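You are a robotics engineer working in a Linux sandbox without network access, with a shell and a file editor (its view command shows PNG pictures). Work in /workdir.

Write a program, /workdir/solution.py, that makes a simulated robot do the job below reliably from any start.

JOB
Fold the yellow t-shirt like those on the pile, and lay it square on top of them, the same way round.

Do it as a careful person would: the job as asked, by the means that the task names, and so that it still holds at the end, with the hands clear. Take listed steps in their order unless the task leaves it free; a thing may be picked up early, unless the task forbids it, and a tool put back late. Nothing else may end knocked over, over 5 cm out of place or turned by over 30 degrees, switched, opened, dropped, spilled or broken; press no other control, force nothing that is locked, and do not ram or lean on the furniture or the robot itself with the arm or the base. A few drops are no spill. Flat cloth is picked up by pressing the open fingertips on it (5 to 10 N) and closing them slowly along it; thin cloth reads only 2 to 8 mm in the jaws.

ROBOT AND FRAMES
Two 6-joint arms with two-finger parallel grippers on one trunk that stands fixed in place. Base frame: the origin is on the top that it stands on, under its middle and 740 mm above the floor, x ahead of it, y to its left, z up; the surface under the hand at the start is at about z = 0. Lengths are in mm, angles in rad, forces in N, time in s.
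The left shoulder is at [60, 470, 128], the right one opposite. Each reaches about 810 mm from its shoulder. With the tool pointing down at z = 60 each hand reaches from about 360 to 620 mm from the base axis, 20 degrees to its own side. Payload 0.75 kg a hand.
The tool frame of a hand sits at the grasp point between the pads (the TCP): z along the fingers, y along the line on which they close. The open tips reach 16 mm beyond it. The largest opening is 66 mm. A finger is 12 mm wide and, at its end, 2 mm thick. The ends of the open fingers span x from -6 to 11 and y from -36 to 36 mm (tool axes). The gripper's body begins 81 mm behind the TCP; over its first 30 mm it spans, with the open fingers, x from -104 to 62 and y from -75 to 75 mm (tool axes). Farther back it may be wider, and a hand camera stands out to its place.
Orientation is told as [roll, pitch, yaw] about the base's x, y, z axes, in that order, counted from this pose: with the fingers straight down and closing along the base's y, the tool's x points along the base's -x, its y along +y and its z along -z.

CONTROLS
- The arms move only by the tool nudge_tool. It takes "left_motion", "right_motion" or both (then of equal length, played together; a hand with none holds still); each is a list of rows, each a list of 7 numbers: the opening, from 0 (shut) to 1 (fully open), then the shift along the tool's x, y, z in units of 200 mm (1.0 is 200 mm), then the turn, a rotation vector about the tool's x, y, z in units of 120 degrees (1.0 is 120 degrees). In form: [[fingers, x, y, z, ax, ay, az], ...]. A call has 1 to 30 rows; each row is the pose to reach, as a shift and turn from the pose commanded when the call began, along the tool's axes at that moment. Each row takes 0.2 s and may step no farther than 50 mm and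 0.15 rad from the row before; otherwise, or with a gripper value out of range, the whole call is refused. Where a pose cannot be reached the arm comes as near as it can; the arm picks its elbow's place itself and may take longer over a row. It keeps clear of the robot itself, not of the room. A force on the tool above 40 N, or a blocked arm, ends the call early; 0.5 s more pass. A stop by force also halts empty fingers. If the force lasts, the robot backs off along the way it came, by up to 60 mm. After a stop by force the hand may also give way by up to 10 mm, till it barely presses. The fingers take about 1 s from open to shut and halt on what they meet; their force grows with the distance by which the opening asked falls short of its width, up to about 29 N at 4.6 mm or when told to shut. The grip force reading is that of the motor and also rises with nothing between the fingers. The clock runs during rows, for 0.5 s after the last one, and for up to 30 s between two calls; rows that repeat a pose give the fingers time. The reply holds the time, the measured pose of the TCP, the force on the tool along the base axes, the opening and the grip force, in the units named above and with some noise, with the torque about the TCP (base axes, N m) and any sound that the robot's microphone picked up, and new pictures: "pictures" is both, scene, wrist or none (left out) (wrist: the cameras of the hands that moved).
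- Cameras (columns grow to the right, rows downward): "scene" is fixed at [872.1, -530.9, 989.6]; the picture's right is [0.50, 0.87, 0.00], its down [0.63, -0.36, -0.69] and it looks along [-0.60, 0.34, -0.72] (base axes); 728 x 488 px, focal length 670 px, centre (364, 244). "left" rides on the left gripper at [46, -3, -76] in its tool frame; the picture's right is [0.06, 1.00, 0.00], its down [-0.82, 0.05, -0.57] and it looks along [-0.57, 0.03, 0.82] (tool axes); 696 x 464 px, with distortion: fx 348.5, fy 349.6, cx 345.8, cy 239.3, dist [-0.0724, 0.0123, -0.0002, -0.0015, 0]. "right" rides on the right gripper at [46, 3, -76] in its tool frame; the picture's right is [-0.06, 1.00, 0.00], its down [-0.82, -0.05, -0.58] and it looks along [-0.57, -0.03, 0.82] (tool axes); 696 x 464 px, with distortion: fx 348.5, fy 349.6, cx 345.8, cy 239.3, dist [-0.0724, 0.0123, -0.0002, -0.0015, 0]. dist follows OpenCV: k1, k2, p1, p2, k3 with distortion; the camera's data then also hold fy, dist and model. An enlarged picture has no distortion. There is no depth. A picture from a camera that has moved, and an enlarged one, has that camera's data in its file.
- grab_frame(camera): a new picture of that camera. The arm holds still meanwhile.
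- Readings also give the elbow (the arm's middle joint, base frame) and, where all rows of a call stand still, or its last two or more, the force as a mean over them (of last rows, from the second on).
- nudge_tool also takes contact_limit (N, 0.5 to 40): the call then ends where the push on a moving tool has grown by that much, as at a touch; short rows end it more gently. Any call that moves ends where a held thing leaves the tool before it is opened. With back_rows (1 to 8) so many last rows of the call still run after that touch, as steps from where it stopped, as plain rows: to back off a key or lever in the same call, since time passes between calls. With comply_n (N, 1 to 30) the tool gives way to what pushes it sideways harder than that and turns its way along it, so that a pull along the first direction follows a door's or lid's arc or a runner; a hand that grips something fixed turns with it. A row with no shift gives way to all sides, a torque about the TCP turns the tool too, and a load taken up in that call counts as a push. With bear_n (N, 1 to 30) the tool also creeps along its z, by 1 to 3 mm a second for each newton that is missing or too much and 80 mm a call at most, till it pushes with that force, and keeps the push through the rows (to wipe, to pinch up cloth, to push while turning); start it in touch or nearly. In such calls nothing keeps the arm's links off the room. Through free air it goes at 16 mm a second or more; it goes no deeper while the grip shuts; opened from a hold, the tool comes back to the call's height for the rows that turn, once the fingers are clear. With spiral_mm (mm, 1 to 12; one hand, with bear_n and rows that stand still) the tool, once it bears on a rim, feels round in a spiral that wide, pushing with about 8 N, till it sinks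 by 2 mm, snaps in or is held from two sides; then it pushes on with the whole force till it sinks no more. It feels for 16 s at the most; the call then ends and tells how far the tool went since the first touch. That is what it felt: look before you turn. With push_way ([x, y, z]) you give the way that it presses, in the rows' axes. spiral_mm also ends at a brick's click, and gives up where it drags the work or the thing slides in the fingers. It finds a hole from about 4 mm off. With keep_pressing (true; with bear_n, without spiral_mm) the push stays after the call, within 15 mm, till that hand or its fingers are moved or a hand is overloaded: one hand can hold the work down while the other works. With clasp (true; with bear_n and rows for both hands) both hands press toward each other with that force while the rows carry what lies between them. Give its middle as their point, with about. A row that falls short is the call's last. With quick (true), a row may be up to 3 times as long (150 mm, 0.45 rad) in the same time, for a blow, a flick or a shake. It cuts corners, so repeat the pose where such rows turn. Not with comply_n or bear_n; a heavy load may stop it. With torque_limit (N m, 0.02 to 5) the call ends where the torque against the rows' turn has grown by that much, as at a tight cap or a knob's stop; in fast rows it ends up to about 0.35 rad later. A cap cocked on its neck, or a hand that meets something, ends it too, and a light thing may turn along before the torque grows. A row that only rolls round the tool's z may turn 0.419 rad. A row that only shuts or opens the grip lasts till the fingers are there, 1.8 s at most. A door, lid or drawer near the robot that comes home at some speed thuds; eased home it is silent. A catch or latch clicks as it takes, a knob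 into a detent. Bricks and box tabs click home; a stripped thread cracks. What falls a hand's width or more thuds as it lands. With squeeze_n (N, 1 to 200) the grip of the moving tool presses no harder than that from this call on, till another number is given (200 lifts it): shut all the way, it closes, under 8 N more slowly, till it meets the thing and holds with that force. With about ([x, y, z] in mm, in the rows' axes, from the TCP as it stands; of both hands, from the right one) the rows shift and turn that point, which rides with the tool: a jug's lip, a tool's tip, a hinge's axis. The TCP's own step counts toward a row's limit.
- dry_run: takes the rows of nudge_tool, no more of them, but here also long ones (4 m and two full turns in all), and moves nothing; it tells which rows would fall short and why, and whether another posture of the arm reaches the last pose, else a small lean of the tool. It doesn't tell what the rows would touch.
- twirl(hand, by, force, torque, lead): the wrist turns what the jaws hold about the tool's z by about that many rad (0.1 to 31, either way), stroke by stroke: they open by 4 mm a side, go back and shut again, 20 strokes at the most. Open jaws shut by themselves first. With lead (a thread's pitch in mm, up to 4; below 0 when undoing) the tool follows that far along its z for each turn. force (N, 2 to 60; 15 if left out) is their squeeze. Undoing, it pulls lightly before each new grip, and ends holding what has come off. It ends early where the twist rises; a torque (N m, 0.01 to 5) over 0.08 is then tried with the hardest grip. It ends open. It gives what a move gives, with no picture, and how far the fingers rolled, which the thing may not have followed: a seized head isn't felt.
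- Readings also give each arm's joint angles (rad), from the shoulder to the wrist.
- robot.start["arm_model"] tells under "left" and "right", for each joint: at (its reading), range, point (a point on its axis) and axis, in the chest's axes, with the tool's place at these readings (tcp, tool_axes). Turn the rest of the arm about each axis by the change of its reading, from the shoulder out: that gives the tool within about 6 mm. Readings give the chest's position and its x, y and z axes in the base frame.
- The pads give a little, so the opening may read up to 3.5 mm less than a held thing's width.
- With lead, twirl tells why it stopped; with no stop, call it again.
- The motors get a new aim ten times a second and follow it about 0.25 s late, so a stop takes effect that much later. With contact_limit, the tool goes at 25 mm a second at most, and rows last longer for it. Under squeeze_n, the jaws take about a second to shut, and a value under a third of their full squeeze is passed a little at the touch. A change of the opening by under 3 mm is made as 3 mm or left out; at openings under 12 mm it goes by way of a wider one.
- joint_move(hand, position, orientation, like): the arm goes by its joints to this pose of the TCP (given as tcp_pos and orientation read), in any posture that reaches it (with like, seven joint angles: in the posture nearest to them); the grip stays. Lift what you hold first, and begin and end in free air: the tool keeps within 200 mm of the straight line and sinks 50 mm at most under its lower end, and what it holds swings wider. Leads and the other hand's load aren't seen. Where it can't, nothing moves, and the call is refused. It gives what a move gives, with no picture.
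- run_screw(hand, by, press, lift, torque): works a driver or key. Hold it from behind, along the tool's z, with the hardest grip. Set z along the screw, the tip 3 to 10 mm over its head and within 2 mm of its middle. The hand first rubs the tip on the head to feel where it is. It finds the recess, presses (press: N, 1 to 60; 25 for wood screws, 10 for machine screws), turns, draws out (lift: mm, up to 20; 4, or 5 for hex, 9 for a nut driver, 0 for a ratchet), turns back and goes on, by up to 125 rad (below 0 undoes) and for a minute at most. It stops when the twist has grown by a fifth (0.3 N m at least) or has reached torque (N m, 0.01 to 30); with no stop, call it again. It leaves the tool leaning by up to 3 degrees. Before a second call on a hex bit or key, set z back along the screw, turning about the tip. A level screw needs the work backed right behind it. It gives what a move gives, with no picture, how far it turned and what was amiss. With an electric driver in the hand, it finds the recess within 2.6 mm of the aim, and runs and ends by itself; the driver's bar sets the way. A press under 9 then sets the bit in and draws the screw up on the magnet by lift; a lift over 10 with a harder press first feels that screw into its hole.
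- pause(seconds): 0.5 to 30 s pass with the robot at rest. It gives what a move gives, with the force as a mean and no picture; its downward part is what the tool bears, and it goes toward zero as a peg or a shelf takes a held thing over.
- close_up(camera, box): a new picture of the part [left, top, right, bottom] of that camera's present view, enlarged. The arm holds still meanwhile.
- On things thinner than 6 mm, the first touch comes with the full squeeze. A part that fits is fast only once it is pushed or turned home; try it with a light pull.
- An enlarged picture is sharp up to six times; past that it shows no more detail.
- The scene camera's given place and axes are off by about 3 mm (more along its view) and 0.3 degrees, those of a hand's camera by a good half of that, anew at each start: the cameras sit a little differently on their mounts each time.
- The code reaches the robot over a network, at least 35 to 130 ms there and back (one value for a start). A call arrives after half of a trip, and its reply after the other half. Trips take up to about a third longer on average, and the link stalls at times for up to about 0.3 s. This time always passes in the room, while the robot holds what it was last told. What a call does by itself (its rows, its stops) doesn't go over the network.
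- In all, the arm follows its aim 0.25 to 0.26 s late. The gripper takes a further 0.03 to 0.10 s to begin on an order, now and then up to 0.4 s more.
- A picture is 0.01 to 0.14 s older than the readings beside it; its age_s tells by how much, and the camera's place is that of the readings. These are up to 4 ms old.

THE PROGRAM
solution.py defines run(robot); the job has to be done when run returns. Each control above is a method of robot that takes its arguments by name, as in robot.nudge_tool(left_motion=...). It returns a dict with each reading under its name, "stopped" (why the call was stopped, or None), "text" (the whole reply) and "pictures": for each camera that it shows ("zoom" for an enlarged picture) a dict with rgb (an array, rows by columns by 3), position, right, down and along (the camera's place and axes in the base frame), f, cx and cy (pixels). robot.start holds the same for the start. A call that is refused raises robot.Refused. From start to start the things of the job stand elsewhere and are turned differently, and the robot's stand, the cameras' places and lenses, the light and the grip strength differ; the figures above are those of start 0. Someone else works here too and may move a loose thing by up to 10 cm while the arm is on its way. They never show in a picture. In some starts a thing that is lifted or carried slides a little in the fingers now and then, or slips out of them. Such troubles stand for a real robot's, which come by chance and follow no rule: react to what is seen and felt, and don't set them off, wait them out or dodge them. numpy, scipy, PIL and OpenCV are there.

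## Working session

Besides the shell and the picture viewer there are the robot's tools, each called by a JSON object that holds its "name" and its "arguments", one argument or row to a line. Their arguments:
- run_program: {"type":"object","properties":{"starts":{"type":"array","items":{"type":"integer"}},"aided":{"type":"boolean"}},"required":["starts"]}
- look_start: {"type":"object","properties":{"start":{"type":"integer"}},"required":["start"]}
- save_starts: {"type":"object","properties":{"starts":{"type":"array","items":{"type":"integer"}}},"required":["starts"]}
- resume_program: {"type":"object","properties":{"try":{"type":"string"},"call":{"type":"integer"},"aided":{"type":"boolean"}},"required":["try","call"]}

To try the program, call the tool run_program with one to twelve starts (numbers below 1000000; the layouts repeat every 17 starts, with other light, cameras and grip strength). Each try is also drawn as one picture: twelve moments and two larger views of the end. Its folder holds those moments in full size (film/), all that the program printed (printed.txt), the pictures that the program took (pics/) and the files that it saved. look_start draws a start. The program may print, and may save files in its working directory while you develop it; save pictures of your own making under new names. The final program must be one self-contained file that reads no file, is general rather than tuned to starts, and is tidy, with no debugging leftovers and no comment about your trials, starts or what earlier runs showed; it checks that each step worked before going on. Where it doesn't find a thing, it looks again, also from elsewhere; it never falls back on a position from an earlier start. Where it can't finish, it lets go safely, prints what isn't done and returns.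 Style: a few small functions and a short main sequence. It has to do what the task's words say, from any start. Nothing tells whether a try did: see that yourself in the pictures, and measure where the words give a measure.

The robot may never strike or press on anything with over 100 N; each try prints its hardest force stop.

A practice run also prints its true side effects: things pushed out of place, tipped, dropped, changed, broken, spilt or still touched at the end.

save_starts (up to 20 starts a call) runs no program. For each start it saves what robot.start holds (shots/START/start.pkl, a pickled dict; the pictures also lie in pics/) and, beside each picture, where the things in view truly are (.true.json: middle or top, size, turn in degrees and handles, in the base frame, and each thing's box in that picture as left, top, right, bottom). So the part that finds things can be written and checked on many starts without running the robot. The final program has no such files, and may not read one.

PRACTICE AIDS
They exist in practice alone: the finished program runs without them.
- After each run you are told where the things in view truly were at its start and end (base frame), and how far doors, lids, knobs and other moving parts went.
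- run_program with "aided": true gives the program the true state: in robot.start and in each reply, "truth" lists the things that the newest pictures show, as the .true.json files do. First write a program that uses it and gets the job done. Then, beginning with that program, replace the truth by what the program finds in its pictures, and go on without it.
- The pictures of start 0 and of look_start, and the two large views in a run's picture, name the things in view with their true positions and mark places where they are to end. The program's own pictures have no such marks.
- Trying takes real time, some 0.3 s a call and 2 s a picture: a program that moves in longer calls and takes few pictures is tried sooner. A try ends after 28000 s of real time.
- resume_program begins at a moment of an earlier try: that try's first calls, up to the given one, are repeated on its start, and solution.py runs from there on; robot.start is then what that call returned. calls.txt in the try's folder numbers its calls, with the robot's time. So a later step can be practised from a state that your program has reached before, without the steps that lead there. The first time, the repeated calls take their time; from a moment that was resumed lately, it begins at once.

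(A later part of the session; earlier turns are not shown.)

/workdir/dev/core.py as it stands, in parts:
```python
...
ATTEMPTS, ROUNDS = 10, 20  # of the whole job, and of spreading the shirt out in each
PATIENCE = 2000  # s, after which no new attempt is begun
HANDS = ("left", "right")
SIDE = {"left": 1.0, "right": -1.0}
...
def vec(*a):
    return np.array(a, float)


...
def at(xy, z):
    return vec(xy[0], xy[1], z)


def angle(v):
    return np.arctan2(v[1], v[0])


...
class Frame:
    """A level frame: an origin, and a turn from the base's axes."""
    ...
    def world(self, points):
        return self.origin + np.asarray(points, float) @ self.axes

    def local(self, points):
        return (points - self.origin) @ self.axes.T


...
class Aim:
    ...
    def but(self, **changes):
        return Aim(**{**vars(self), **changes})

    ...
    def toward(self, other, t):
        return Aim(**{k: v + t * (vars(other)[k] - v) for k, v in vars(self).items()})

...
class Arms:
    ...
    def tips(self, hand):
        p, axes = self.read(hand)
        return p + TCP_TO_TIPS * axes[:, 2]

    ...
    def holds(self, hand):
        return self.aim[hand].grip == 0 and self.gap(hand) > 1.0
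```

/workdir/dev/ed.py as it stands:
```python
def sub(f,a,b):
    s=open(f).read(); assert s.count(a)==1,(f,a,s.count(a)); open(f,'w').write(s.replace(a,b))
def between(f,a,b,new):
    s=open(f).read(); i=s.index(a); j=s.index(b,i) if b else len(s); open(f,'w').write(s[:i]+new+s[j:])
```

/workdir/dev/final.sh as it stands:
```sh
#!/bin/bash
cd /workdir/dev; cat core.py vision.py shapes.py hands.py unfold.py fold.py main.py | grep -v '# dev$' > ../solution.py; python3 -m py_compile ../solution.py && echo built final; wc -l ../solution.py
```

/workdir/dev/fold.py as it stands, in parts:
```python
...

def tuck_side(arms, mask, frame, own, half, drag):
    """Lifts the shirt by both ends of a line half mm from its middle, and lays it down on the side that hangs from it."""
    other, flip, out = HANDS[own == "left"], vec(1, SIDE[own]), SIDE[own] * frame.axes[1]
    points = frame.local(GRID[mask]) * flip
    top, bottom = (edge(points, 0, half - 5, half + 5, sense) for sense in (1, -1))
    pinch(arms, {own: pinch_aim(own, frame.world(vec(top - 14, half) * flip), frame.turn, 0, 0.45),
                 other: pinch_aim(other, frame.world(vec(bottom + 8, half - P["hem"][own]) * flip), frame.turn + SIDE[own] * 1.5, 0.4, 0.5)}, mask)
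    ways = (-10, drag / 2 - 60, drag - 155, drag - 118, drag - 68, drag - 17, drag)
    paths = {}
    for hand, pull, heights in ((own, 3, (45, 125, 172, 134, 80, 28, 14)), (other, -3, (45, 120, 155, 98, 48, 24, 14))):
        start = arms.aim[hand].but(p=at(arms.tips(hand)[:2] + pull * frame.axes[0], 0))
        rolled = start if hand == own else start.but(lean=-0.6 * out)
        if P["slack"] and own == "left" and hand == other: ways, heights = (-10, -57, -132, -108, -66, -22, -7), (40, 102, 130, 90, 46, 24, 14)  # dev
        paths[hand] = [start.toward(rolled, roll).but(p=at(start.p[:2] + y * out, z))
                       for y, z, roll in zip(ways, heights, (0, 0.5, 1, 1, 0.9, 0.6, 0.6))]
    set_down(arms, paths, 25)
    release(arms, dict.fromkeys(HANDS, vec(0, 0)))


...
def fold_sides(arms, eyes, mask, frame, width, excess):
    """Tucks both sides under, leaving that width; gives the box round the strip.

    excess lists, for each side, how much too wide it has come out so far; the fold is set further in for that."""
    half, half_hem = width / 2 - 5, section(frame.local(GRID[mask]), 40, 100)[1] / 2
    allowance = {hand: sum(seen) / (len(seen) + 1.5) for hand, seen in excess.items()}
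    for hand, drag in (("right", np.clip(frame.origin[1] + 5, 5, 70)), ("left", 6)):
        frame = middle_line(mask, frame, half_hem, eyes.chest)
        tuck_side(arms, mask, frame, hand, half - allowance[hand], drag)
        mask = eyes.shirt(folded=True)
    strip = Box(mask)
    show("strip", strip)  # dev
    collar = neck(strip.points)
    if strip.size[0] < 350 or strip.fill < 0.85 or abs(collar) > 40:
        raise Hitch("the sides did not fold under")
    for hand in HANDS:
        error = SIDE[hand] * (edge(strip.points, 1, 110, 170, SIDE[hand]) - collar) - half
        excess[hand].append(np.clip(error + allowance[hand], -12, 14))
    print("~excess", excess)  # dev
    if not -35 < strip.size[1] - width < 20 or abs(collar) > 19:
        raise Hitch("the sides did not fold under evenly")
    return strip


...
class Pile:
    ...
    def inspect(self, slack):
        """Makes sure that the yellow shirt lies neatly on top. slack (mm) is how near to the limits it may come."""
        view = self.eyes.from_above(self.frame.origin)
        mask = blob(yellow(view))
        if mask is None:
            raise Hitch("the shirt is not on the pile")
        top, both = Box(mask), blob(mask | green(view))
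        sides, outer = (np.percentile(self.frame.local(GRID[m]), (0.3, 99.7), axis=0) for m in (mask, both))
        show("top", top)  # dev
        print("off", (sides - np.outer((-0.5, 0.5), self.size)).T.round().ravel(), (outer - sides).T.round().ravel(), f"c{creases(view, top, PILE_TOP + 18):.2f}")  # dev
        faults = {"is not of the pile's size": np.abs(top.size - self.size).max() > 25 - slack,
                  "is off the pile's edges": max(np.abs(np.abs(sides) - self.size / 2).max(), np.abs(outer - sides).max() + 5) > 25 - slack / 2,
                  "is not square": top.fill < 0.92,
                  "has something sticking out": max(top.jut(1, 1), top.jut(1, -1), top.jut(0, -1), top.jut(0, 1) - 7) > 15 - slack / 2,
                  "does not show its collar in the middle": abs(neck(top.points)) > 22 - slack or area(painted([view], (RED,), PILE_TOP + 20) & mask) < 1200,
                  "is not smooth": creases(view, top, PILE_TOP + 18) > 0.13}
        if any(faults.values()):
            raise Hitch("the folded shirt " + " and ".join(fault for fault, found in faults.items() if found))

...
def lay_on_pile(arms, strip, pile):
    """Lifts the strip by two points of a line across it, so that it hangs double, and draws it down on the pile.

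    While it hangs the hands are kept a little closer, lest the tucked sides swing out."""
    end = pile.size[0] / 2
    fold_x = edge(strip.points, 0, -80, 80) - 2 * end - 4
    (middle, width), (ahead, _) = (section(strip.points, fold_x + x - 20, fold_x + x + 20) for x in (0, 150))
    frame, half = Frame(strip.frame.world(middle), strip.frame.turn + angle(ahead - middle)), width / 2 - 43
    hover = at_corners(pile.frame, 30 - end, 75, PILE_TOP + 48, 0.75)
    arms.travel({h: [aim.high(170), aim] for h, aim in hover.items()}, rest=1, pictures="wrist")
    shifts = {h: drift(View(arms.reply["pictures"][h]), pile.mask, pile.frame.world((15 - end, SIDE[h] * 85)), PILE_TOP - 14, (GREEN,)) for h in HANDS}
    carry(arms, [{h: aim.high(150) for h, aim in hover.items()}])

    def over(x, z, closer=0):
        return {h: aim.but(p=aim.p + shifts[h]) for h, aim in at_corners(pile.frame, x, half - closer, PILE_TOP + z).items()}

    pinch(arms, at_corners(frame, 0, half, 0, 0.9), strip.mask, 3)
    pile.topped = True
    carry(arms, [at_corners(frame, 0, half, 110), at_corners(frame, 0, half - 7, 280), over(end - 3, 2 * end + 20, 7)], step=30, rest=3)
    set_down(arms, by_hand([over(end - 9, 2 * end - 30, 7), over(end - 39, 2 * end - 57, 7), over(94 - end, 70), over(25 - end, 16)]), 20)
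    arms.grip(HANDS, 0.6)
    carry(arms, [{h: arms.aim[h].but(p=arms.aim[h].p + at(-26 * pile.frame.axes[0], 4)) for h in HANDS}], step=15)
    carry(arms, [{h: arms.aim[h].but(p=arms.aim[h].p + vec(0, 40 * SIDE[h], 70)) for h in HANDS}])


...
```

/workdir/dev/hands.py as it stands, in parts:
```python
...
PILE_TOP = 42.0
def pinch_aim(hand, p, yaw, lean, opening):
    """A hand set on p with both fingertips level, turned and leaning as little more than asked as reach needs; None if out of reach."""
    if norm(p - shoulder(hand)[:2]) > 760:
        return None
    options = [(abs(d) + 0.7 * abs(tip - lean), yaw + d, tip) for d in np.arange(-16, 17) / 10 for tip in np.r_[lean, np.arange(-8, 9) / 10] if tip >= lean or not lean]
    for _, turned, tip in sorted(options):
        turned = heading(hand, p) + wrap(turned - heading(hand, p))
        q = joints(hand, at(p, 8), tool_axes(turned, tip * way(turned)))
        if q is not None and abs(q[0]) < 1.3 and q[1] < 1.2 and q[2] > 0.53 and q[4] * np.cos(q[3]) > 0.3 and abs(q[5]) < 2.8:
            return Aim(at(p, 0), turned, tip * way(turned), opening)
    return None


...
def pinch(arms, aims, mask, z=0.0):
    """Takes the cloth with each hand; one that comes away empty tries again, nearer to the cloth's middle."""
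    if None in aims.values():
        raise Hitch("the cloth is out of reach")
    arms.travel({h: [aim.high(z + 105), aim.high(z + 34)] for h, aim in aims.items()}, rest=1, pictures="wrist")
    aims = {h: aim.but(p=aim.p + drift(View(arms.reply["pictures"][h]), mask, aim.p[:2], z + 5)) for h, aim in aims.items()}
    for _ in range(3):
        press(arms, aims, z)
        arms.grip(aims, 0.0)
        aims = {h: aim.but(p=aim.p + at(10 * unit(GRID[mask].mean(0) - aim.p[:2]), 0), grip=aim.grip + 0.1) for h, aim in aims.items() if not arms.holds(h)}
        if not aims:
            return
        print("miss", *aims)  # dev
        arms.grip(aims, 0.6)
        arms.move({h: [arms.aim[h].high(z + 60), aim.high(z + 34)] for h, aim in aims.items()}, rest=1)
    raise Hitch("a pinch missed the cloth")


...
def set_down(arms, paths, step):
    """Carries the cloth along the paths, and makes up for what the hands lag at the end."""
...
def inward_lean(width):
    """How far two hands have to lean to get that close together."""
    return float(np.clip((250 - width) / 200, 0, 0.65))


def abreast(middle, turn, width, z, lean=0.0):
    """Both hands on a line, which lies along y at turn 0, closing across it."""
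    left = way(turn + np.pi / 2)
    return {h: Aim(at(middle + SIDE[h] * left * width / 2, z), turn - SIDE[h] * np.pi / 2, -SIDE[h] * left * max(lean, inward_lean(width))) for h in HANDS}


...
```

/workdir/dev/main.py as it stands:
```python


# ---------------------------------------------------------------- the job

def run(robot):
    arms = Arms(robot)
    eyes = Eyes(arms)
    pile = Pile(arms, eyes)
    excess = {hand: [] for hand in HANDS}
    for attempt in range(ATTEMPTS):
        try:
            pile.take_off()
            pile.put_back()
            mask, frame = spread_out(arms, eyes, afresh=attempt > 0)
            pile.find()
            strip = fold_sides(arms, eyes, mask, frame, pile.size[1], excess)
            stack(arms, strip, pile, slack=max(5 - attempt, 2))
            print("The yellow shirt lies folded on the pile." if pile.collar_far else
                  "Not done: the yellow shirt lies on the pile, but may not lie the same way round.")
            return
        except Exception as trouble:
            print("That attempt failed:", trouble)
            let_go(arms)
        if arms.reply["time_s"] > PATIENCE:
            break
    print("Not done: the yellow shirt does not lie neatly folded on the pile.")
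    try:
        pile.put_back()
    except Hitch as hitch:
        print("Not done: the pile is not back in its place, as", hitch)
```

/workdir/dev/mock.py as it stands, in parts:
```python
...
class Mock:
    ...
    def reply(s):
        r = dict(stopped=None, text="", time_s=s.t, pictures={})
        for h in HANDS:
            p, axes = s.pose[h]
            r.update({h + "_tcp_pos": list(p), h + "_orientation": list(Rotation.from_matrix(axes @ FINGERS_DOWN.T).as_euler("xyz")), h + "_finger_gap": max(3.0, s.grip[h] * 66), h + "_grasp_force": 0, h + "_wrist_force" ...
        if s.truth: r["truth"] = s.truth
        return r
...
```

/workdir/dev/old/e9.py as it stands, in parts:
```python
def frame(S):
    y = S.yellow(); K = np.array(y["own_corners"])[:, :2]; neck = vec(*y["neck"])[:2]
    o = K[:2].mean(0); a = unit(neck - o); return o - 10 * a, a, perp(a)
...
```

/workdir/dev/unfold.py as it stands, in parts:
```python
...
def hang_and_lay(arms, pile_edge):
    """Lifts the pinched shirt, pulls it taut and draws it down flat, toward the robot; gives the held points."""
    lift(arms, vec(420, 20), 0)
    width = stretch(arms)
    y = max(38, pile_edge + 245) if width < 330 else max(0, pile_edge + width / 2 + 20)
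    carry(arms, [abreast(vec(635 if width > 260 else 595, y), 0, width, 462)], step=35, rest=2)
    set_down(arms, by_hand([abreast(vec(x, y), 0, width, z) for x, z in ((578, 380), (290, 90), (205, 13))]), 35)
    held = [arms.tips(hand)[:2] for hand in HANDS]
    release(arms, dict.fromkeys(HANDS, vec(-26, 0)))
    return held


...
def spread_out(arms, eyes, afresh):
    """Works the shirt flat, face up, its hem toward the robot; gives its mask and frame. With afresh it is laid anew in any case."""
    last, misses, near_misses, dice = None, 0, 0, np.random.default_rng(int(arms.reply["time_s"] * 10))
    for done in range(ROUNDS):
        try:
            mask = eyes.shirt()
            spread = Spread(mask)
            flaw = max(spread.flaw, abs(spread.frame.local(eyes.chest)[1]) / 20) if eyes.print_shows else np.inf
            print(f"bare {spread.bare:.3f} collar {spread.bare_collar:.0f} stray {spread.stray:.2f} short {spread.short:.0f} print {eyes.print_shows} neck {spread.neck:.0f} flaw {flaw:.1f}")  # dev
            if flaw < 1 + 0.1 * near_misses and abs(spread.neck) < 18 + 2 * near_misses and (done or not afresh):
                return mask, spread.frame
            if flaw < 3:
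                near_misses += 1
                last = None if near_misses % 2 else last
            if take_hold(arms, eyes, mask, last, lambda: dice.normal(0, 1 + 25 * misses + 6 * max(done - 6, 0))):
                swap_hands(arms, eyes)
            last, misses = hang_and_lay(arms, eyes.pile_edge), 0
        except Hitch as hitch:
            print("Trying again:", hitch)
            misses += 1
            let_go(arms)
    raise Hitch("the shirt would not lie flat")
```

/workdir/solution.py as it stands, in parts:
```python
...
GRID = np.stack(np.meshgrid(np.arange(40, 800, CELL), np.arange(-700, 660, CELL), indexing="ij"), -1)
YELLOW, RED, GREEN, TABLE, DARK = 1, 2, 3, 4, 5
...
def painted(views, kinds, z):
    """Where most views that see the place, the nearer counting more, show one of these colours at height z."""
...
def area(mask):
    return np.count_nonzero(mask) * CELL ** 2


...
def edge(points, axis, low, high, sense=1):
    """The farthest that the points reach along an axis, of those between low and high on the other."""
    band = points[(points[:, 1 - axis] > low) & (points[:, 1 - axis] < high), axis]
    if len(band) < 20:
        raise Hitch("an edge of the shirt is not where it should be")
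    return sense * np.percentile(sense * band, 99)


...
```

View /tmp/m.png

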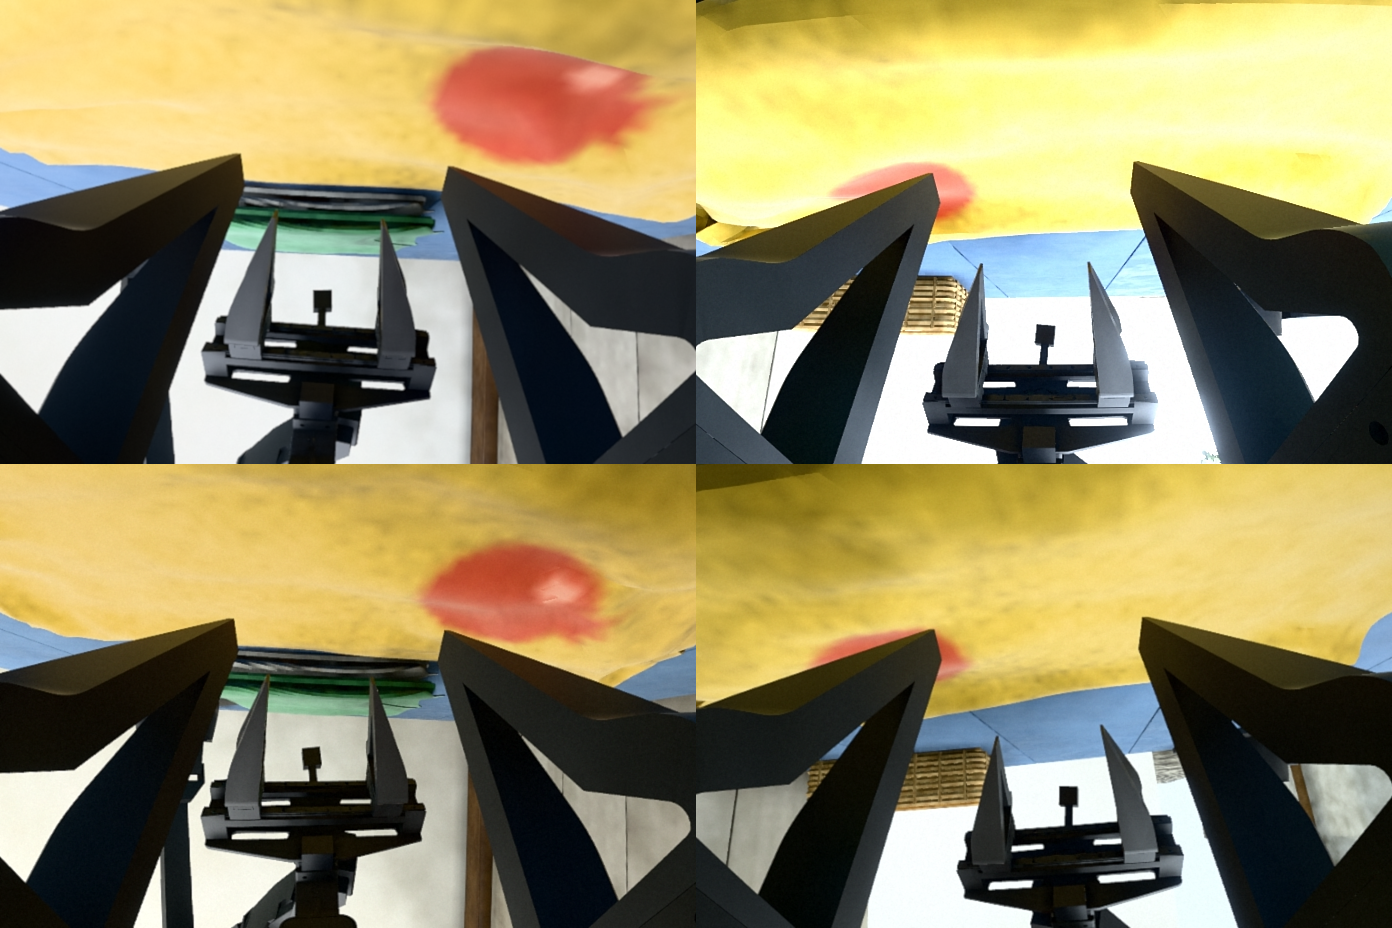

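```bash
cd /workdir/dev; cat > /tmp/e.py <<'EOF'
from ed import *
between('fold.py','def tuck_side(','    set_down(arms, paths, 25)','''def tuck_side(arms, mask, frame, own, half, drag, second):
    """Lifts the shirt by both ends of a line half mm from its middle, and lays it down on the side that hangs from it.

    For the second side the hem is carried slack, lest it pull the first side out again."""
    other, flip, out = HANDS[own == "left"], vec(1, SIDE[own]), SIDE[own] * frame.axes[1]
    points = frame.local(GRID[mask]) * flip
    top, bottom = (edge(points, 0, half - 5, half + 5, sense) for sense in (1, -1))
    pinch(arms, {own: pinch_aim(own, frame.world(vec(top - 14, half) * flip), frame.turn, 0, 0.45),
                 other: pinch_aim(other, frame.world(vec(bottom + 8, half - 13) * flip), frame.turn + SIDE[own] * 1.5, 0.4, 0.5)}, mask)
    ways = (-10, drag / 2 - 60, drag - 155, drag - 118, drag - 68, drag - 17, drag)
    top_path = ways, (45, 125, 172, 134, 80, 28, 14)
    hem_path = ways, (45, 120, 155, 98, 48, 24, 14)
    if second:
        hem_path = (-10, -57, -138, -110, -65, -19, -3), (42, 108, 138, 93, 47, 24, 14)
    paths = {}
    for hand, pull, path in ((own, 3, top_path), (other, -3, hem_path)):
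        start = arms.aim[hand].but(p=at(arms.tips(hand)[:2] + pull * frame.axes[0], 0))
        rolled = start if hand == own else start.but(lean=-0.6 * out)
        paths[hand] = [start.toward(rolled, roll).but(p=at(start.p[:2] + y * out, z))
                       for y, z, roll in zip(*path, (0, 0.5, 1, 1, 0.9, 0.6, 0.6))]
''')
sub('fold.py','''    for hand, drag in (("right", np.clip(frame.origin[1] + 5, 5, 70)), ("left", 6)):''','''    for hand, rolls_out, drag in (("right", 2, np.clip(frame.origin[1] + 5, 5, 70)), ("left", -1, 6)):''')
sub('fold.py','half - allowance[hand], drag)','half - rolls_out - allowance[hand], drag, second=hand == "left")')
sub('fold.py','''    frame, half = Frame(strip.frame.world(middle), strip.frame.turn + angle(ahead - middle)), width / 2 - 43
''','''    frame, half = Frame(strip.frame.world(middle), strip.frame.turn + angle(ahead - middle)), max(width / 2 - 43, 43)
''')
sub('unfold.py','y = max(38, pile_edge + 245)','y = max(32, pile_edge + 245)')
sub('core.py','PATIENCE = 2000  # s, after which no new attempt is begun','PATIENCE = 2600  # s, after which no new attempt is begun')
sub('unfold.py','''    for done in range(ROUNDS):
''','''    for done in range(ROUNDS):
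        if arms.reply["time_s"] > PATIENCE + 400:
            break
''')
# long lines
sub('hands.py','''    options = [(abs(d) + 0.7 * abs(tip - lean), yaw + d, tip) for d in np.arange(-16, 17) / 10 for tip in np.r_[lean, np.arange(-8, 9) / 10] if tip >= lean or not lean]''',
'''    options = [(abs(d) + 0.7 * abs(tip - lean), yaw + d, tip)
               for d in np.arange(-16, 17) / 10 for tip in np.r_[lean, np.arange(-8, 9) / 10] if tip >= lean or not lean]''')
sub('hands.py',''', grip=aim.grip + 0.1) for h, aim in aims.items() if not arms.holds(h)}''',''', grip=aim.grip + 0.1)
                for h, aim in aims.items() if not arms.holds(h)}''')
sub('hands.py','''-SIDE[h] * left * max(lean, inward_lean(width))) for h in HANDS}''','''-SIDE[h] * left * inward_lean(width))
            for h in HANDS}''')
sub('hands.py','def abreast(middle, turn, width, z, lean=0.0):','def abreast(middle, turn, width, z):')
sub('fold.py','''PILE_TOP - 14, (GREEN,)) for h in HANDS}''','''PILE_TOP - 14, (GREEN,))
              for h in HANDS}''')
sub('fold.py','''        faults = {"is not of''','''        print_shows = area(painted([view], (RED,), PILE_TOP + 20) & mask) > 1200
        faults = {"is not of''')
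sub('fold.py',''' > 22 - slack or area(painted([view], (RED,), PILE_TOP + 20) & mask) < 1200,''',''' > 22 - slack or not print_shows,''')
EOF
PYTHONPATH=. python3 /tmp/e.py; ./final.sh; grep -n 'abreast(' ../solution.py | cut -c1-170; awk 'length>150' ../solution.py | wc -l; grep -n 'P\[' ../solution.py; diff old/v053/solution.py ../solution.py | cut -c1-170; cat mock2.py | head -50
```

```text
built final
1159 ../solution.py
751:def abreast(middle, turn, width, z):
777:            carry(arms, [abreast(vec(x, 50), 0, width, z) for x, z in ((300, max(arms.tips("left")[2], 330)), (480, 50))], step=35)
845:    stations = [abreast(start + t * (middle - start), turned + t * (turn - turned), width, 80 + 400 * t) for t in (0.25, 0.5, 0.75, 1)]
866:    carry(arms, [abreast(vec(635 if width > 260 else 595, y), 0, width, 462)], step=35, rest=2)
867:    set_down(arms, by_hand([abreast(vec(x, y), 0, width, z) for x, z in ((578, 380), (290, 90), (205, 13))]), 35)
877:    set_down(arms, by_hand([abreast(vec(350, y), -np.pi / 2, width, z) for y, z in ((20, 150), (-60, 14))]), 35)
0
15c15
< PATIENCE = 2000  # s, after which no new attempt is begun
---
> PATIENCE = 2600  # s, after which no new attempt is begun
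520a521
> OPENED = 110000  # mm2 that it covers when it lies about flat
567a569,575
> def disagreement(views, mask, z):
>     """How far to the right of where the first view has the flat shirt the second has it. The seams can't tell that."""
>     near = cv2.dilate(mask.astype(np.uint8), disc(15))
>     first, second = ((np.isin(kind, (YELLOW, RED)) * 1.0 - (kind == TABLE)) * near for kind in (v.plan(v.kind, z) for v in views))
>     return CELL * min(range(-12, 13), key=lambda cells: np.sum(first * np.roll(second, cells, 1) < 0) + abs(cells))
> 
> 
625a634
>         self.apart = self.squint = 0.0
634c643
<     def shirt(self, z=4.0):
---
>     def shirt(self, folded=False):
635a645
>         z = 8.0 if folded else 4.0
637a648,652
>             mask = blob(painted(views, (YELLOW, RED), z), OPENED)
>             if mask is not None and not folded:
>                 self.apart = disagreement(views, mask, z)
>             for hand, view in zip(HANDS, views):
>                 view.place[1] -= SIDE[hand] * self.apart / 2
649c664
<         """The right hand's view straight down on that place."""
---
>         """The right hand's view down on that place, with the place in the middle between the fingers."""
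651,652c666,674
<         yaw = min(np.pi, heading("right", place - vec(100, 0)) + 2.8)
<         return self.views({"right": Aim(at(place, 400), yaw, -0.5 * way(yaw), 1.0)})[0]
---
>         for _ in range(2):
>             spot = place + vec(0, self.squint)
>             yaw = min(np.pi, heading("right", spot - vec(100, 0)) + 2.85)
>             view = self.views({"right": Aim(at(spot, 420), yaw, -0.5 * way(yaw), 1.0)})[0]
>             aside = (view.ground(view.lens[:2, 2], PILE_TOP)[0] - place) @ way(yaw + np.pi / 2)
>             if abs(aside) < 20:
>                 break
>             self.squint = np.clip(self.squint + aside, -60, 60)
>         return view
664c686,687
<     options = [(abs(d) + 0.7 * abs(tip - lean), yaw + d, tip) for d in np.arange(-16, 17) / 10 for tip in np.r_[lean, np.arange(-8, 9) / 10] if tip >= lean or not lean]
---
>     options = [(abs(d) + 0.7 * abs(tip - lean), yaw + d, tip)
>                for d in np.arange(-16, 17) / 10 for tip in np.r_[lean, np.arange(-8, 9) / 10] if tip >= lean or not lean]
694c717,718
<         aims = {h: aim.but(p=aim.p + at(10 * unit(GRID[mask].mean(0) - aim.p[:2]), 0), grip=aim.grip + 0.1) for h, aim in aims.items() if not arms.holds(h)}
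---
>         aims = {h: aim.but(p=aim.p + at(10 * unit(GRID[mask].mean(0) - aim.p[:2]), 0), grip=aim.grip + 0.1)
>                 for h, aim in aims.items() if not arms.holds(h)}
727c751
< def abreast(middle, turn, width, z, lean=0.0):
---
> def abreast(middle, turn, width, z):
730c754,755
<     return {h: Aim(at(middle + SIDE[h] * left * width / 2, z), turn - SIDE[h] * np.pi / 2, -SIDE[h] * left * max(lean, inward_lean(width))) for h in HANDS}
---
>     return {h: Aim(at(middle + SIDE[h] * left * width / 2, z), turn - SIDE[h] * np.pi / 2, -SIDE[h] * left * inward_lean(width))
>             for h in HANDS}
787c812
<     opened, inset = area(mask) > 110000, 15 if area(mask) > 50000 else 26
---
>     opened, inset = area(mask) > OPENED, 15 if area(mask) > 50000 else 26
840c865
<     y = max(15, pile_edge + 245) if width < 330 else max(0, pile_edge + width / 2 + 20)
---
>     y = max(32, pile_edge + 245) if width < 330 else max(0, pile_edge + width / 2 + 20)
866a892,893
>         if arms.reply["time_s"] > PATIENCE + 400:
>             break
888,889c915,918
< def tuck_side(arms, mask, frame, own, half, drag):
<     """Lifts the shirt by both ends of a line half mm from its middle, and lays it down on the side that hangs from it."""
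---
> def tuck_side(arms, mask, frame, own, half, drag, second):
>     """Lifts the shirt by both ends of a line half mm from its middle, and lays it down on the side that hangs from it.
> 
>     For the second side the hem is carried slack, lest it pull the first side out again."""
894c923
<                  other: pinch_aim(other, frame.world(vec(bottom + 8, half - 15) * flip), frame.turn + SIDE[own] * 1.5, 0.4, 0.5)}, mask)
---
>                  other: pinch_aim(other, frame.world(vec(bottom + 8, half - 13) * flip), frame.turn + SIDE[own] * 1.5, 0.4, 0.5)}, mask)
895a925,928
>     top_path = ways, (45, 125, 172, 134, 80, 28, 14)
>     hem_path = ways, (45, 120, 155, 98, 48, 24, 14)
>     if second:
>         hem_path = (-10, -57, -138, -110, -65, -19, -3), (42, 108, 138, 93, 47, 24, 14)
897c930
<     for hand, pull, heights in ((own, 3, (45, 125, 172, 134, 80, 28, 14)), (other, -3, (45, 120, 155, 98, 48, 24, 14))):
---
>     for hand, pull, path in ((own, 3, top_path), (other, -3, hem_path)):
901c934
<                        for y, z, roll in zip(ways, heights, (0, 0.5, 1, 1, 0.9, 0.6, 0.6))]
---
>                        for y, z, roll in zip(*path, (0, 0.5, 1, 1, 0.9, 0.6, 0.6))]
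918c951
<     excess holds, for each side, how much too wide it has come out so far; the fold is set that much further in."""
---
>     excess lists, for each side, how much too wide it has come out so far; the fold is set further in for that."""
920c953,954
<     for hand, drag in (("right", np.clip(frame.origin[1] + 5, 5, 70)), ("left", 6)):
---
>     allowance = {hand: sum(seen) / (len(seen) + 1.5) for hand, seen in excess.items()}
>     for hand, rolls_out, drag in (("right", 2, np.clip(frame.origin[1] + 5, 5, 70)), ("left", -1, 6)):
922,923c956,957
<         tuck_side(arms, mask, frame, hand, half - excess[hand], drag)
<         mask = eyes.shirt(8)
---
>         tuck_side(arms, mask, frame, hand, half - rolls_out - allowance[hand], drag, second=hand == "left")
>         mask = eyes.shirt(folded=True)
930c964
<         excess[hand] = np.clip(excess[hand] + 0.8 * (error - np.clip(error, -9, 11)), -8, 14)
---
>         excess[hand].append(np.clip(error + allowance[hand], -12, 14))
1029a1064
>         print_shows = area(painted([view], (RED,), PILE_TOP + 20) & mask) > 1200
1034c1069
<                   "does not show its collar in the middle": abs(neck(top.points)) > 22 - slack or area(painted([view], (RED,), PILE_TOP + 20) & mask) < 1200,
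---
>                   "does not show its collar in the middle": abs(neck(top.points)) > 22 - slack or not print_shows,
1069c1104
<     frame, half = Frame(strip.frame.world(middle), strip.frame.turn + angle(ahead - middle)), width / 2 - 43
---
>     frame, half = Frame(strip.frame.world(middle), strip.frame.turn + angle(ahead - middle)), max(width / 2 - 43, 43)
1072c1107,1108
<     shifts = {h: drift(View(arms.reply["pictures"][h]), pile.mask, pile.frame.world((15 - end, SIDE[h] * 85)), PILE_TOP - 14, (GREEN,)) for h in HANDS}
---
>     shifts = {h: drift(View(arms.reply["pictures"][h]), pile.mask, pile.frame.world((15 - end, SIDE[h] * 85)), PILE_TOP - 14, (GREEN,))
>               for h in HANDS}
1102c1138
<     excess = dict.fromkeys(HANDS, 0.0)
---
>     excess = {hand: [] for hand in HANDS}
"""kinematic check of the motion primitives, without pictures"""
import sys,os,pickle,builtins
for _f in ('core','vision','shapes','hands','unfold','fold','mock'): exec(open(f'/workdir/dev/{_f}.py').read())
def print(*a):
    if not str(a[0]).startswith(('~','Taut','off')): builtins.print(*a)
drift=lambda *a:vec(0,0,0); View=lambda p:None
_r=Mock.reply
def _reply(s):
    r=_r(s); r['pictures']={h:None for h in HANDS}
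    for h in HANDS: r[h+'_wrist_force']=[0,0,14]
    return r
Mock.reply=_reply
def fresh(name):
    print('--',name); L=pickle.load(open('/workdir/runs/019_start9/log.pkl','rb')); M=Mock(L[-1][2]); A=Arms(M); home(A); return A
def shape(frame,half):
    m=np.zeros(GRID.shape[:2],np.uint8); P=frame.world(half+[(x,-y) for x,y in half[::-1]]); cv2.fillPoly(m,[((P-GRID[0,0])/CELL)[:,::-1].astype(np.int32)],1); return m>0
def home(A): A.travel({h:[A.aim[h].high(max(A.aim[h].p[2],120)),Aim(vec(230,200*SIDE[h],395),-.25*SIDE[h],(-.15,0),1.)] for h in HANDS})
P=eval(os.environ.get("P","dict(hem=6,inset=32,leans=(.75,.42),hung=(.75,.42),slack=0)"))
_pa=pinch
def pinch(A,aims,*a):
    if 'v' in sys.argv[1]: print({h:(x.p.round().tolist(),round(float(x.yaw),2),x.lean.round(2).tolist()) if x else None for h,x in aims.items()})
    return _pa(A,aims,*a)
if 'f' in sys.argv[1]:
  for o in ((185,15),(170,65),(205,30),(160,5),(215,70)):
    A=fresh(f'fold {o}'); F=Frame(o,0); m=shape(F,BODY[:1]+SLEEVE+BODY[3:])
    tuck_side(A,m,F,'right',78,o[1]+5); home(A)
    F=Frame((o[0],0),0); tuck_side(A,shape(F,BODY),F,'left',78,8); home(A)
if 'p' in sys.argv[1]:
  for p in ((321,-485),(371,-485),(371,-335),(321,-285)):
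    A=fresh(f'pile {p}'); B=lambda o,l=106:Box(shape(Frame(o,0),[(l,89),(-l,89)]))
    class E(Eyes):
        def __init__(s): s.arms=A; s.pile_edge=p[1]+95; s.at=vec(*p); s.on=False
        def views(s,aims): A.travel({h: [A.aim[h].high(max(A.aim[h].p[2], 120)), aim] for h, aim in aims.items()}); return [s]
    e=E(); green=lambda v:B(e.at).mask; yellow=lambda v:B(e.at).mask&e.on; show=lambda *a:0
    class Q(Pile):
        def push(s,goal): Pile.push(s,goal); e.at=goal.origin
    q=Q(A,e); q.find(); q.bring(-215); lay_on_pile(A,B((400,0),210),q); q.put_back(); e.on=True
    _rel=release
    def release(*a): _rel(*a); e.on=False
    q.take_off(); release=_rel
if 'u' in sys.argv[1]:
  M=shape(Frame((200,0),0),BODY)
  for l,r,e in (((260,-70),(260,-220),-390),((380,130),(330,0),-190),((170,150),(170,-150),-240),((200,-60),(490,-60),-240),((490,-40),(200,-60),-240),((610,150),(610,-150),-390),((600,250),(550,-230),-240),((600,200),(500,60),-240)):
    A=fresh(f'hold {l} {r}'); a=pair_aims(vec(*l),vec(*r))
    if not a: print('no aims'); continue
    pinch(A,a,M); hang_and_lay(A,e); home(A)
  A=fresh('swap'); pinch(A,pair_aims(vec(560,150),vec(560,-150)),M)
  class E:
    def shirt(s): home(A); return shape(Frame((350,-90),np.pi/2),BODY)
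  swap_hands(A,E()); hang_and_lay(A,-240)
```

```bash
cd /workdir/dev; for d in ../runs/054_start*; do echo -n "${d: -4}: "; grep '~aside' $d/log.txt | awk '{printf "%s/%s ", $3,$4}' | cut -c1-110; echo -n "      apart "; grep '~apart' $d/log.txt | awk '{printf "%d ", $3}'; echo; done
sed -i "s/tuck_side(A,m,F,'right',78,o\[1\]+5)/tuck_side(A,m,F,'right',87,o[1]+5,False)/; s/F,'left',78,8)/F,'left',90,6,True)/; s/s.on=False\$/s.on=False; s.squint=0; s.lens=np.eye(3)\n        def ground(s,*a): return [s.at]/" mock2.py; python3 mock2.py fp 2>&1 | tail -30; grep -c . ../runs/054_start1101/log.txt; grep -E '^[0-9]' ../runs/054_start1101/log.txt | tail -1 | cut -c1-40
```

```text
1100: -14/0 -11/0 -21/0 -2/-21 2/-21 11/-21 7/-21 
      apart -4 0 0 2 -2 0 0 
1101: -26/0 -1/-26 -1/-26 8/-26 6/-26 7/-26 3/-26 5/-26 1/-26 0/-26 -2/-26 9/-26 
      apart -4 -2 -8 -4 -4 
1102: -10/0 -12/0 -6/0 -7/0 -10/0 -11/0 -11/0 -6/0 -7/0 -11/0 
      apart 16 14 8 14 12 14 8 
1103: 0/0 -1/0 -2/0 -2/0 -3/0 -4/0 -4/0 -2/0 -1/0 
      apart -2 0 0 0 2 -4 -4 
1104: -15/0 -12/0 -4/0 -3/0 -4/0 -1/0 -2/0 -7/0 -11/0 -13/0 -2/0 -2/0 -6/0 -9/0 
      apart 2 -4 -2 0 
1105: 5/0 6/0 9/0 8/0 9/0 10/0 11/0 11/0 8/0 5/0 5/0 10/0 8/0 6/0 
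      apart -6 -8 -6 -6 
1106: -12/0 -16/0 -7/0 -8/0 -10/0 
      apart -4 -4 -6 -2 -6 -6 
1107: -38/0 -6/-38 -7/-38 8/-38 12/-38 11/-38 9/-38 11/-38 -7/-38 -6/-38 -6/-38 9/-38 10/-38 
      apart -12 -6 -10 -10 
1108: -34/0 -1/-34 -1/-34 6/-34 4/-34 3/-34 2/-34 3/-34 3/-34 3/-34 0/-34 -1/-34 5/-34 
      apart 4 -2 -2 -2 0 0 
1109: -7/0 -8/0 -17/0 -16/0 -17/0 -15/0 -15/0 -4/0 
      apart 14 8 8 14 14 8 14 
1110: 2/0 0/0 3/0 0/0 0/0 0/0 0/0 0/0 0/0 -2/0 
      apart -10 -10 -8 -8 -10 
1111: -48/0 -4/-48 -4/-48 7/-48 7/-48 6/-48 8/-48 8/-48 4/-48 
      apart -10 -14 -8 -8 
-- fold (185, 15)
-- fold (170, 65)
-- fold (205, 30)
-- fold (160, 5)
-- fold (215, 70)
-- pile (321, -485)
-- pile (371, -485)
-- pile (371, -335)
-- pile (321, -285)
628
255 nudge t=642.2 w=2709 | r16 [306, -23
```

```bash
cd /workdir/dev; ./final.sh; mkdir -p old/v055; cp core.py vision.py shapes.py hands.py unfold.py fold.py main.py ../solution.py old/v055/; grep -nE '# dev|Spy|variant|truth|open\(' ../solution.py
```

```text
built final
1159 ../solution.py
```

{"name": "run_program", "arguments": {
  "starts": [1200,1201,1202,1203,1204,1205,1206,1207,1208,1209,1210,1211],
  "aided": false
}}

```text
start 1200: the program ran to its end; ended at 310 s after 120 calls; force stops 0; side effects: none; picture: runs/055_start1200/film.png
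truly, at the start (base frame, mm): yellow t-shirt middle [296.0, -108.0, 22.0], its own corners (two of the hem, then the upper outer ends) [[258.0, -149.0, 3.0], [297.0, -101.0, 2.0], [349.0, -152.0, 1.0], [211.0, -19.0, 2.0]], the middle of its top edge [324.0, -58.0, 2.0], 22% lying open; folded green t-shirt middle [321.0, -435.0, 31.0], turned -89.0 degrees
truly, at the end (base frame, mm): yellow t-shirt middle [311.0, -447.0, 58.0], its own corners (two of the hem, then the upper outer ends) [[372.0, -404.0, 64.0], [372.0, -480.0, 48.0], [370.0, -424.0, 49.0], [379.0, -488.0, 55.0]], the middle of its top edge [426.0, -472.0, 42.0], 28% lying open; folded green t-shirt middle [316.0, -441.0, 31.0], turned -94.0 degrees; folded white t-shirt middle [317.0, -444.0, 10.0], turned -94.0 degrees
The yellow shirt lies folded on the pile.

start 1201: the program ran to its end; ended at 257 s after 99 calls; force stops 0; side effects: none; picture: runs/055_start1201/film.png
truly, at the start (base frame, mm): yellow t-shirt middle [339.0, -167.0, 22.0], its own corners (two of the hem, then the upper outer ends) [[305.0, -211.0, 3.0], [340.0, -160.0, 2.0], [397.0, -207.0, 1.0], [247.0, -85.0, 2.0]], the middle of its top edge [364.0, -115.0, 2.0], 21% lying open; folded green t-shirt middle [371.0, -485.0, 31.0], turned -89.0 degrees; folded white t-shirt middle [370.0, -493.0, 10.0], turned -91.0 degrees
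truly, at the end (base frame, mm): yellow t-shirt middle [354.0, -488.0, 58.0], its own corners (two of the hem, then the upper outer ends) [[421.0, -455.0, 50.0], [393.0, -578.0, 47.0], [412.0, -496.0, 43.0], [406.0, -507.0, 55.0]], the middle of its top edge [463.0, -497.0, 43.0], 30% lying open; folded green t-shirt middle [366.0, -483.0, 31.0], turned -97.0 degrees; folded white t-shirt middle [366.0, -485.0, 10.0], turned -96.0 degrees
The yellow shirt lies folded on the pile.

start 1202: the program ran to its end; ended at 558 s after 209 calls; force stops 0; side effects: none; picture: runs/055_start1202/film.png
truly, at the start (base frame, mm): yellow t-shirt middle [381.0, -156.0, 22.0], its own corners (two of the hem, then the upper outer ends) [[336.0, -189.0, 3.0], [384.0, -149.0, 2.0], [425.0, -210.0, 1.0], [314.0, -52.0, 2.0]], the middle of its top edge [419.0, -112.0, 2.0], 22% lying open; folded green t-shirt middle [371.0, -485.0, 31.0], turned -89.0 degrees; folded white t-shirt middle [370.0, -493.0, 10.0], turned -91.0 degrees; wicker basket middle [640.0, 380.0, 35.0], turned -6.0 degrees
truly, at the end (base frame, mm): yellow t-shirt middle [358.0, -488.0, 56.0], its own corners (two of the hem, then the upper outer ends) [[422.0, -464.0, 54.0], [415.0, -567.0, 52.0], [400.0, -481.0, 53.0], [423.0, -508.0, 54.0]], the middle of its top edge [470.0, -498.0, 43.0], 30% lying open; folded green t-shirt middle [366.0, -485.0, 31.0], turned -92.0 degrees; folded white t-shirt middle [366.0, -485.0, 10.0], turned -92.0 degrees
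The yellow shirt lies folded on the pile.

start 1203: the program ran to its end; ended at 247 s after 99 calls; force stops 0; side effects: none; picture: runs/055_start1203/film.png
truly, at the start (base frame, mm): yellow t-shirt middle [367.0, -168.0, 22.0], its own corners (two of the hem, then the upper outer ends) [[326.0, -206.0, 3.0], [369.0, -161.0, 2.0], [417.0, -217.0, 1.0], [289.0, -73.0, 2.0]], the middle of its top edge [399.0, -121.0, 2.0], 21% lying open; folded green t-shirt middle [321.0, -485.0, 31.0], turned -89.0 degrees
truly, at the end (base frame, mm): yellow t-shirt middle [310.0, -487.0, 59.0], its own corners (two of the hem, then the upper outer ends) [[357.0, -428.0, 55.0], [332.0, -543.0, 50.0], [372.0, -486.0, 43.0], [380.0, -515.0, 54.0]], the middle of its top edge [421.0, -492.0, 46.0], 29% lying open; folded green t-shirt middle [318.0, -488.0, 31.0], turned -93.0 degrees; folded white t-shirt middle [318.0, -490.0, 10.0], turned -94.0 degrees
The yellow shirt lies folded on the pile.

start 1204: the program ran to its end; ended at 2750 s after 1058 calls; force stops 1, the hardest at 40 N; side effects: none; picture: runs/055_start1204/film.png
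truly, at the start (base frame, mm): yellow t-shirt middle [329.0, -153.0, 22.0], its own corners (two of the hem, then the upper outer ends) [[278.0, -175.0, 3.0], [334.0, -148.0, 2.0], [360.0, -216.0, 1.0], [289.0, -37.0, 2.0]], the middle of its top edge [376.0, -120.0, 2.0], 22% lying open; folded green t-shirt middle [321.0, -485.0, 31.0], turned -89.0 degrees; folded white t-shirt middle [320.0, -493.0, 10.0], turned -91.0 degrees
truly, at the end (base frame, mm): yellow t-shirt middle [329.0, -492.0, 55.0], its own corners (two of the hem, then the upper outer ends) [[360.0, -474.0, 51.0], [373.0, -520.0, 45.0], [429.0, -474.0, 43.0], [409.0, -521.0, 51.0]], the middle of its top edge [451.0, -497.0, 39.0], 29% lying open; folded green t-shirt middle [327.0, -490.0, 31.0], turned -92.0 degrees; folded white t-shirt middle [339.0, -492.0, 10.0], turned -92.0 degrees
Trying again: stopped in row 6 (right hand): the force on the tool passed its limit at 40 N (the readings are from after the stop); the commanded pose is now the measured one
That attempt failed: the folded shirt has something sticking out
That attempt failed: the folded shirt does not show its collar in the middle
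That attempt failed: the folded shirt has something sticking out and is not smooth
That attempt failed: the folded shirt does not show its collar in the middle
That attempt failed: the folded shirt is off the pile's edges and does not show its collar in the middle and is not smooth
That attempt failed: the folded shirt does not show its collar in the middle
That attempt failed: the folded shirt has something sticking out
Not done: the yellow shirt does not lie neatly folded on the pile.

start 1205: the program ran to its end; ended at 257 s after 101 calls; force stops 0; side effects: none; picture: runs/055_start1205/film.png
truly, at the start (base frame, mm): yellow t-shirt middle [313.0, 64.0, 22.0], its own corners (two of the hem, then the upper outer ends) [[261.0, 43.0, 3.0], [318.0, 69.0, 2.0], [342.0, 0.0, 1.0], [276.0, 181.0, 2.0]], the middle of its top edge [361.0, 96.0, 2.0], 22% lying open; folded green t-shirt middle [321.0, -335.0, 31.0], turned -89.0 degrees; folded white t-shirt middle [320.0, -343.0, 10.0], turned -91.0 degrees; wicker basket middle [590.0, 530.0, 35.0], turned -6.0 degrees
truly, at the end (base frame, mm): yellow t-shirt middle [325.0, -342.0, 57.0], its own corners (two of the hem, then the upper outer ends) [[369.0, -278.0, 46.0], [392.0, -401.0, 53.0], [387.0, -339.0, 44.0], [397.0, -351.0, 57.0]], the middle of its top edge [435.0, -329.0, 43.0], 31% lying open; folded green t-shirt middle [333.0, -338.0, 31.0], turned -85.0 degrees; folded white t-shirt middle [330.0, -335.0, 10.0], turned -89.0 degrees
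The yellow shirt lies folded on the pile.

start 1206: the program ran to its end; ended at 331 s after 132 calls; force stops 0; side effects: none; picture: runs/055_start1206/film.png
truly, at the start (base frame, mm): yellow t-shirt middle [386.0, -5.0, 22.0], its own corners (two of the hem, then the upper outer ends) [[334.0, -25.0, 3.0], [391.0, 0.0, 2.0], [415.0, -69.0, 1.0], [350.0, 112.0, 2.0]], the middle of its top edge [434.0, 27.0, 2.0], 22% lying open; folded green t-shirt middle [321.0, -335.0, 31.0], turned -89.0 degrees; folded white t-shirt middle [320.0, -343.0, 10.0], turned -91.0 degrees
truly, at the end (base frame, mm): yellow t-shirt middle [314.0, -344.0, 55.0], its own corners (two of the hem, then the upper outer ends) [[385.0, -291.0, 49.0], [383.0, -381.0, 47.0], [386.0, -340.0, 46.0], [381.0, -356.0, 55.0]], the middle of its top edge [436.0, -347.0, 43.0], 29% lying open; folded green t-shirt middle [321.0, -341.0, 31.0], turned -90.0 degrees; folded white t-shirt middle [322.0, -342.0, 10.0], turned -91.0 degrees
The yellow shirt lies folded on the pile.

start 1207: the program ran to its end; ended at 314 s after 122 calls; force stops 0; side effects: none; picture: runs/055_start1207/film.png
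truly, at the start (base frame, mm): yellow t-shirt middle [262.0, -155.0, 22.0], its own corners (two of the hem, then the upper outer ends) [[236.0, -204.0, 3.0], [261.0, -148.0, 2.0], [325.0, -184.0, 1.0], [156.0, -91.0, 2.0]], the middle of its top edge [276.0, -99.0, 2.0], 22% lying open; folded green t-shirt middle [321.0, -485.0, 31.0], turned -89.0 degrees; folded white t-shirt middle [320.0, -493.0, 10.0], turned -91.0 degrees
truly, at the end (base frame, mm): yellow t-shirt middle [322.0, -495.0, 57.0], its own corners (two of the hem, then the upper outer ends) [[340.0, -452.0, 48.0], [376.0, -529.0, 47.0], [400.0, -498.0, 43.0], [398.0, -499.0, 57.0]], the middle of its top edge [451.0, -501.0, 36.0], 31% lying open; folded green t-shirt middle [328.0, -494.0, 31.0], turned -87.0 degrees; folded white t-shirt middle [325.0, -494.0, 10.0], turned -90.0 degrees
The yellow shirt lies folded on the pile.

start 1208: the program ran to its end; ended at 662 s after 260 calls; force stops 0; side effects: none; picture: runs/055_start1208/film.png
truly, at the start (base frame, mm): yellow t-shirt middle [349.0, 70.0, 22.0], its own corners (two of the hem, then the upper outer ends) [[330.0, 18.0, 3.0], [348.0, 77.0, 2.0], [416.0, 49.0, 1.0], [237.0, 121.0, 2.0]], the middle of its top edge [357.0, 127.0, 2.0], 22% lying open; folded green t-shirt middle [371.0, -285.0, 31.0], turned -89.0 degrees; folded white t-shirt middle [370.0, -293.0, 10.0], turned -91.0 degrees
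truly, at the end (base frame, mm): yellow t-shirt middle [355.0, -289.0, 57.0], its own corners (two of the hem, then the upper outer ends) [[412.0, -250.0, 52.0], [386.0, -361.0, 48.0], [376.0, -319.0, 43.0], [422.0, -296.0, 43.0]], the middle of its top edge [484.0, -304.0, 36.0], 33% lying open; folded green t-shirt middle [363.0, -288.0, 31.0], turned -95.0 degrees; folded white t-shirt middle [369.0, -286.0, 10.0], turned -93.0 degrees
That attempt failed: the folded shirt has something sticking out
The yellow shirt lies folded on the pile.

start 1209: the program ran to its end; ended at 2883 s after 1104 calls; force stops 0; side effects: none; picture: runs/055_start1209/film.png
truly, at the start (base frame, mm): yellow t-shirt middle [309.0, -148.0, 22.0], its own corners (two of the hem, then the upper outer ends) [[260.0, -175.0, 3.0], [313.0, -142.0, 2.0], [346.0, -208.0, 1.0], [258.0, -36.0, 2.0]], the middle of its top edge [353.0, -110.0, 2.0], 22% lying open; folded green t-shirt middle [321.0, -485.0, 31.0], turned -89.0 degrees; wicker basket middle [590.0, 380.0, 35.0], turned -6.0 degrees; folded white t-shirt middle [320.0, -493.0, 10.0], turned -91.0 degrees
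truly, at the end (base frame, mm): yellow t-shirt middle [293.0, -488.0, 56.0], its own corners (two of the hem, then the upper outer ends) [[346.0, -484.0, 48.0], [340.0, -554.0, 51.0], [347.0, -500.0, 44.0], [359.0, -525.0, 54.0]], the middle of its top edge [414.0, -495.0, 43.0], 29% lying open; folded green t-shirt middle [304.0, -490.0, 31.0], turned -100.0 degrees; folded white t-shirt middle [307.0, -490.0, 10.0], turned -96.0 degrees
That attempt failed: the folded shirt is not smooth
Trying again: the cloth slipped from a hand
Trying again: stopped in row 3 (left hand): the held thing left the tool; the commanded pose is now the measured one
Trying again: stopped in row 8 (left hand): the held thing left the tool; the commanded pose is now the measured one
That attempt failed: the folded shirt is not smooth
That attempt failed: the sides did not fold under
That attempt failed: the folded shirt does not show its collar in the middle
That attempt failed: the folded shirt has something sticking out and is not smooth
The yellow shirt lies folded on the pile.

start 1210: the program ran to its end; ended at 698 s after 284 calls; force stops 0; side effects: none; picture: runs/055_start1210/film.png
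truly, at the start (base frame, mm): yellow t-shirt middle [286.0, -7.0, 22.0], its own corners (two of the hem, then the upper outer ends) [[253.0, -51.0, 3.0], [287.0, 0.0, 2.0], [344.0, -47.0, 1.0], [194.0, 74.0, 2.0]], the middle of its top edge [310.0, 45.0, 2.0], 22% lying open; folded green t-shirt middle [321.0, -335.0, 31.0], turned -89.0 degrees; folded white t-shirt middle [320.0, -343.0, 10.0], turned -91.0 degrees
truly, at the end (base frame, mm): yellow t-shirt middle [305.0, -337.0, 56.0], its own corners (two of the hem, then the upper outer ends) [[377.0, -280.0, 58.0], [353.0, -402.0, 49.0], [355.0, -332.0, 51.0], [376.0, -348.0, 58.0]], the middle of its top edge [427.0, -351.0, 42.0], 29% lying open; folded green t-shirt middle [314.0, -335.0, 31.0], turned -94.0 degrees; folded white t-shirt middle [316.0, -338.0, 10.0], turned -94.0 degrees
Trying again: a pinch missed the cloth
That attempt failed: the folded shirt has something sticking out
The yellow shirt lies folded on the pile.

start 1211: the program ran to its end; ended at 1236 s after 476 calls; force stops 0; side effects: none; picture: runs/055_start1211/film.png
truly, at the start (base frame, mm): yellow t-shirt middle [271.0, -46.0, 22.0], its own corners (two of the hem, then the upper outer ends) [[220.0, -70.0, 3.0], [275.0, -40.0, 2.0], [304.0, -108.0, 1.0], [227.0, 69.0, 2.0]], the middle of its top edge [317.0, -11.0, 2.0], 22% lying open; folded green t-shirt middle [321.0, -385.0, 31.0], turned -89.0 degrees; folded white t-shirt middle [320.0, -393.0, 10.0], turned -91.0 degrees
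truly, at the end (base frame, mm): yellow t-shirt middle [319.0, -396.0, 57.0], its own corners (two of the hem, then the upper outer ends) [[363.0, -306.0, 44.0], [350.0, -464.0, 60.0], [370.0, -389.0, 45.0], [401.0, -382.0, 51.0]], the middle of its top edge [448.0, -388.0, 43.0], 31% lying open; folded green t-shirt middle [333.0, -384.0, 31.0], turned -89.0 degrees; folded white t-shirt middle [339.0, -384.0, 10.0], turned -89.0 degrees
That attempt failed: the folded shirt has something sticking out and does not show its collar in the middle
That attempt failed: the folded shirt is off the pile's edges
That attempt failed: the sides did not fold under evenly
The yellow shirt lies folded on the pile.
```

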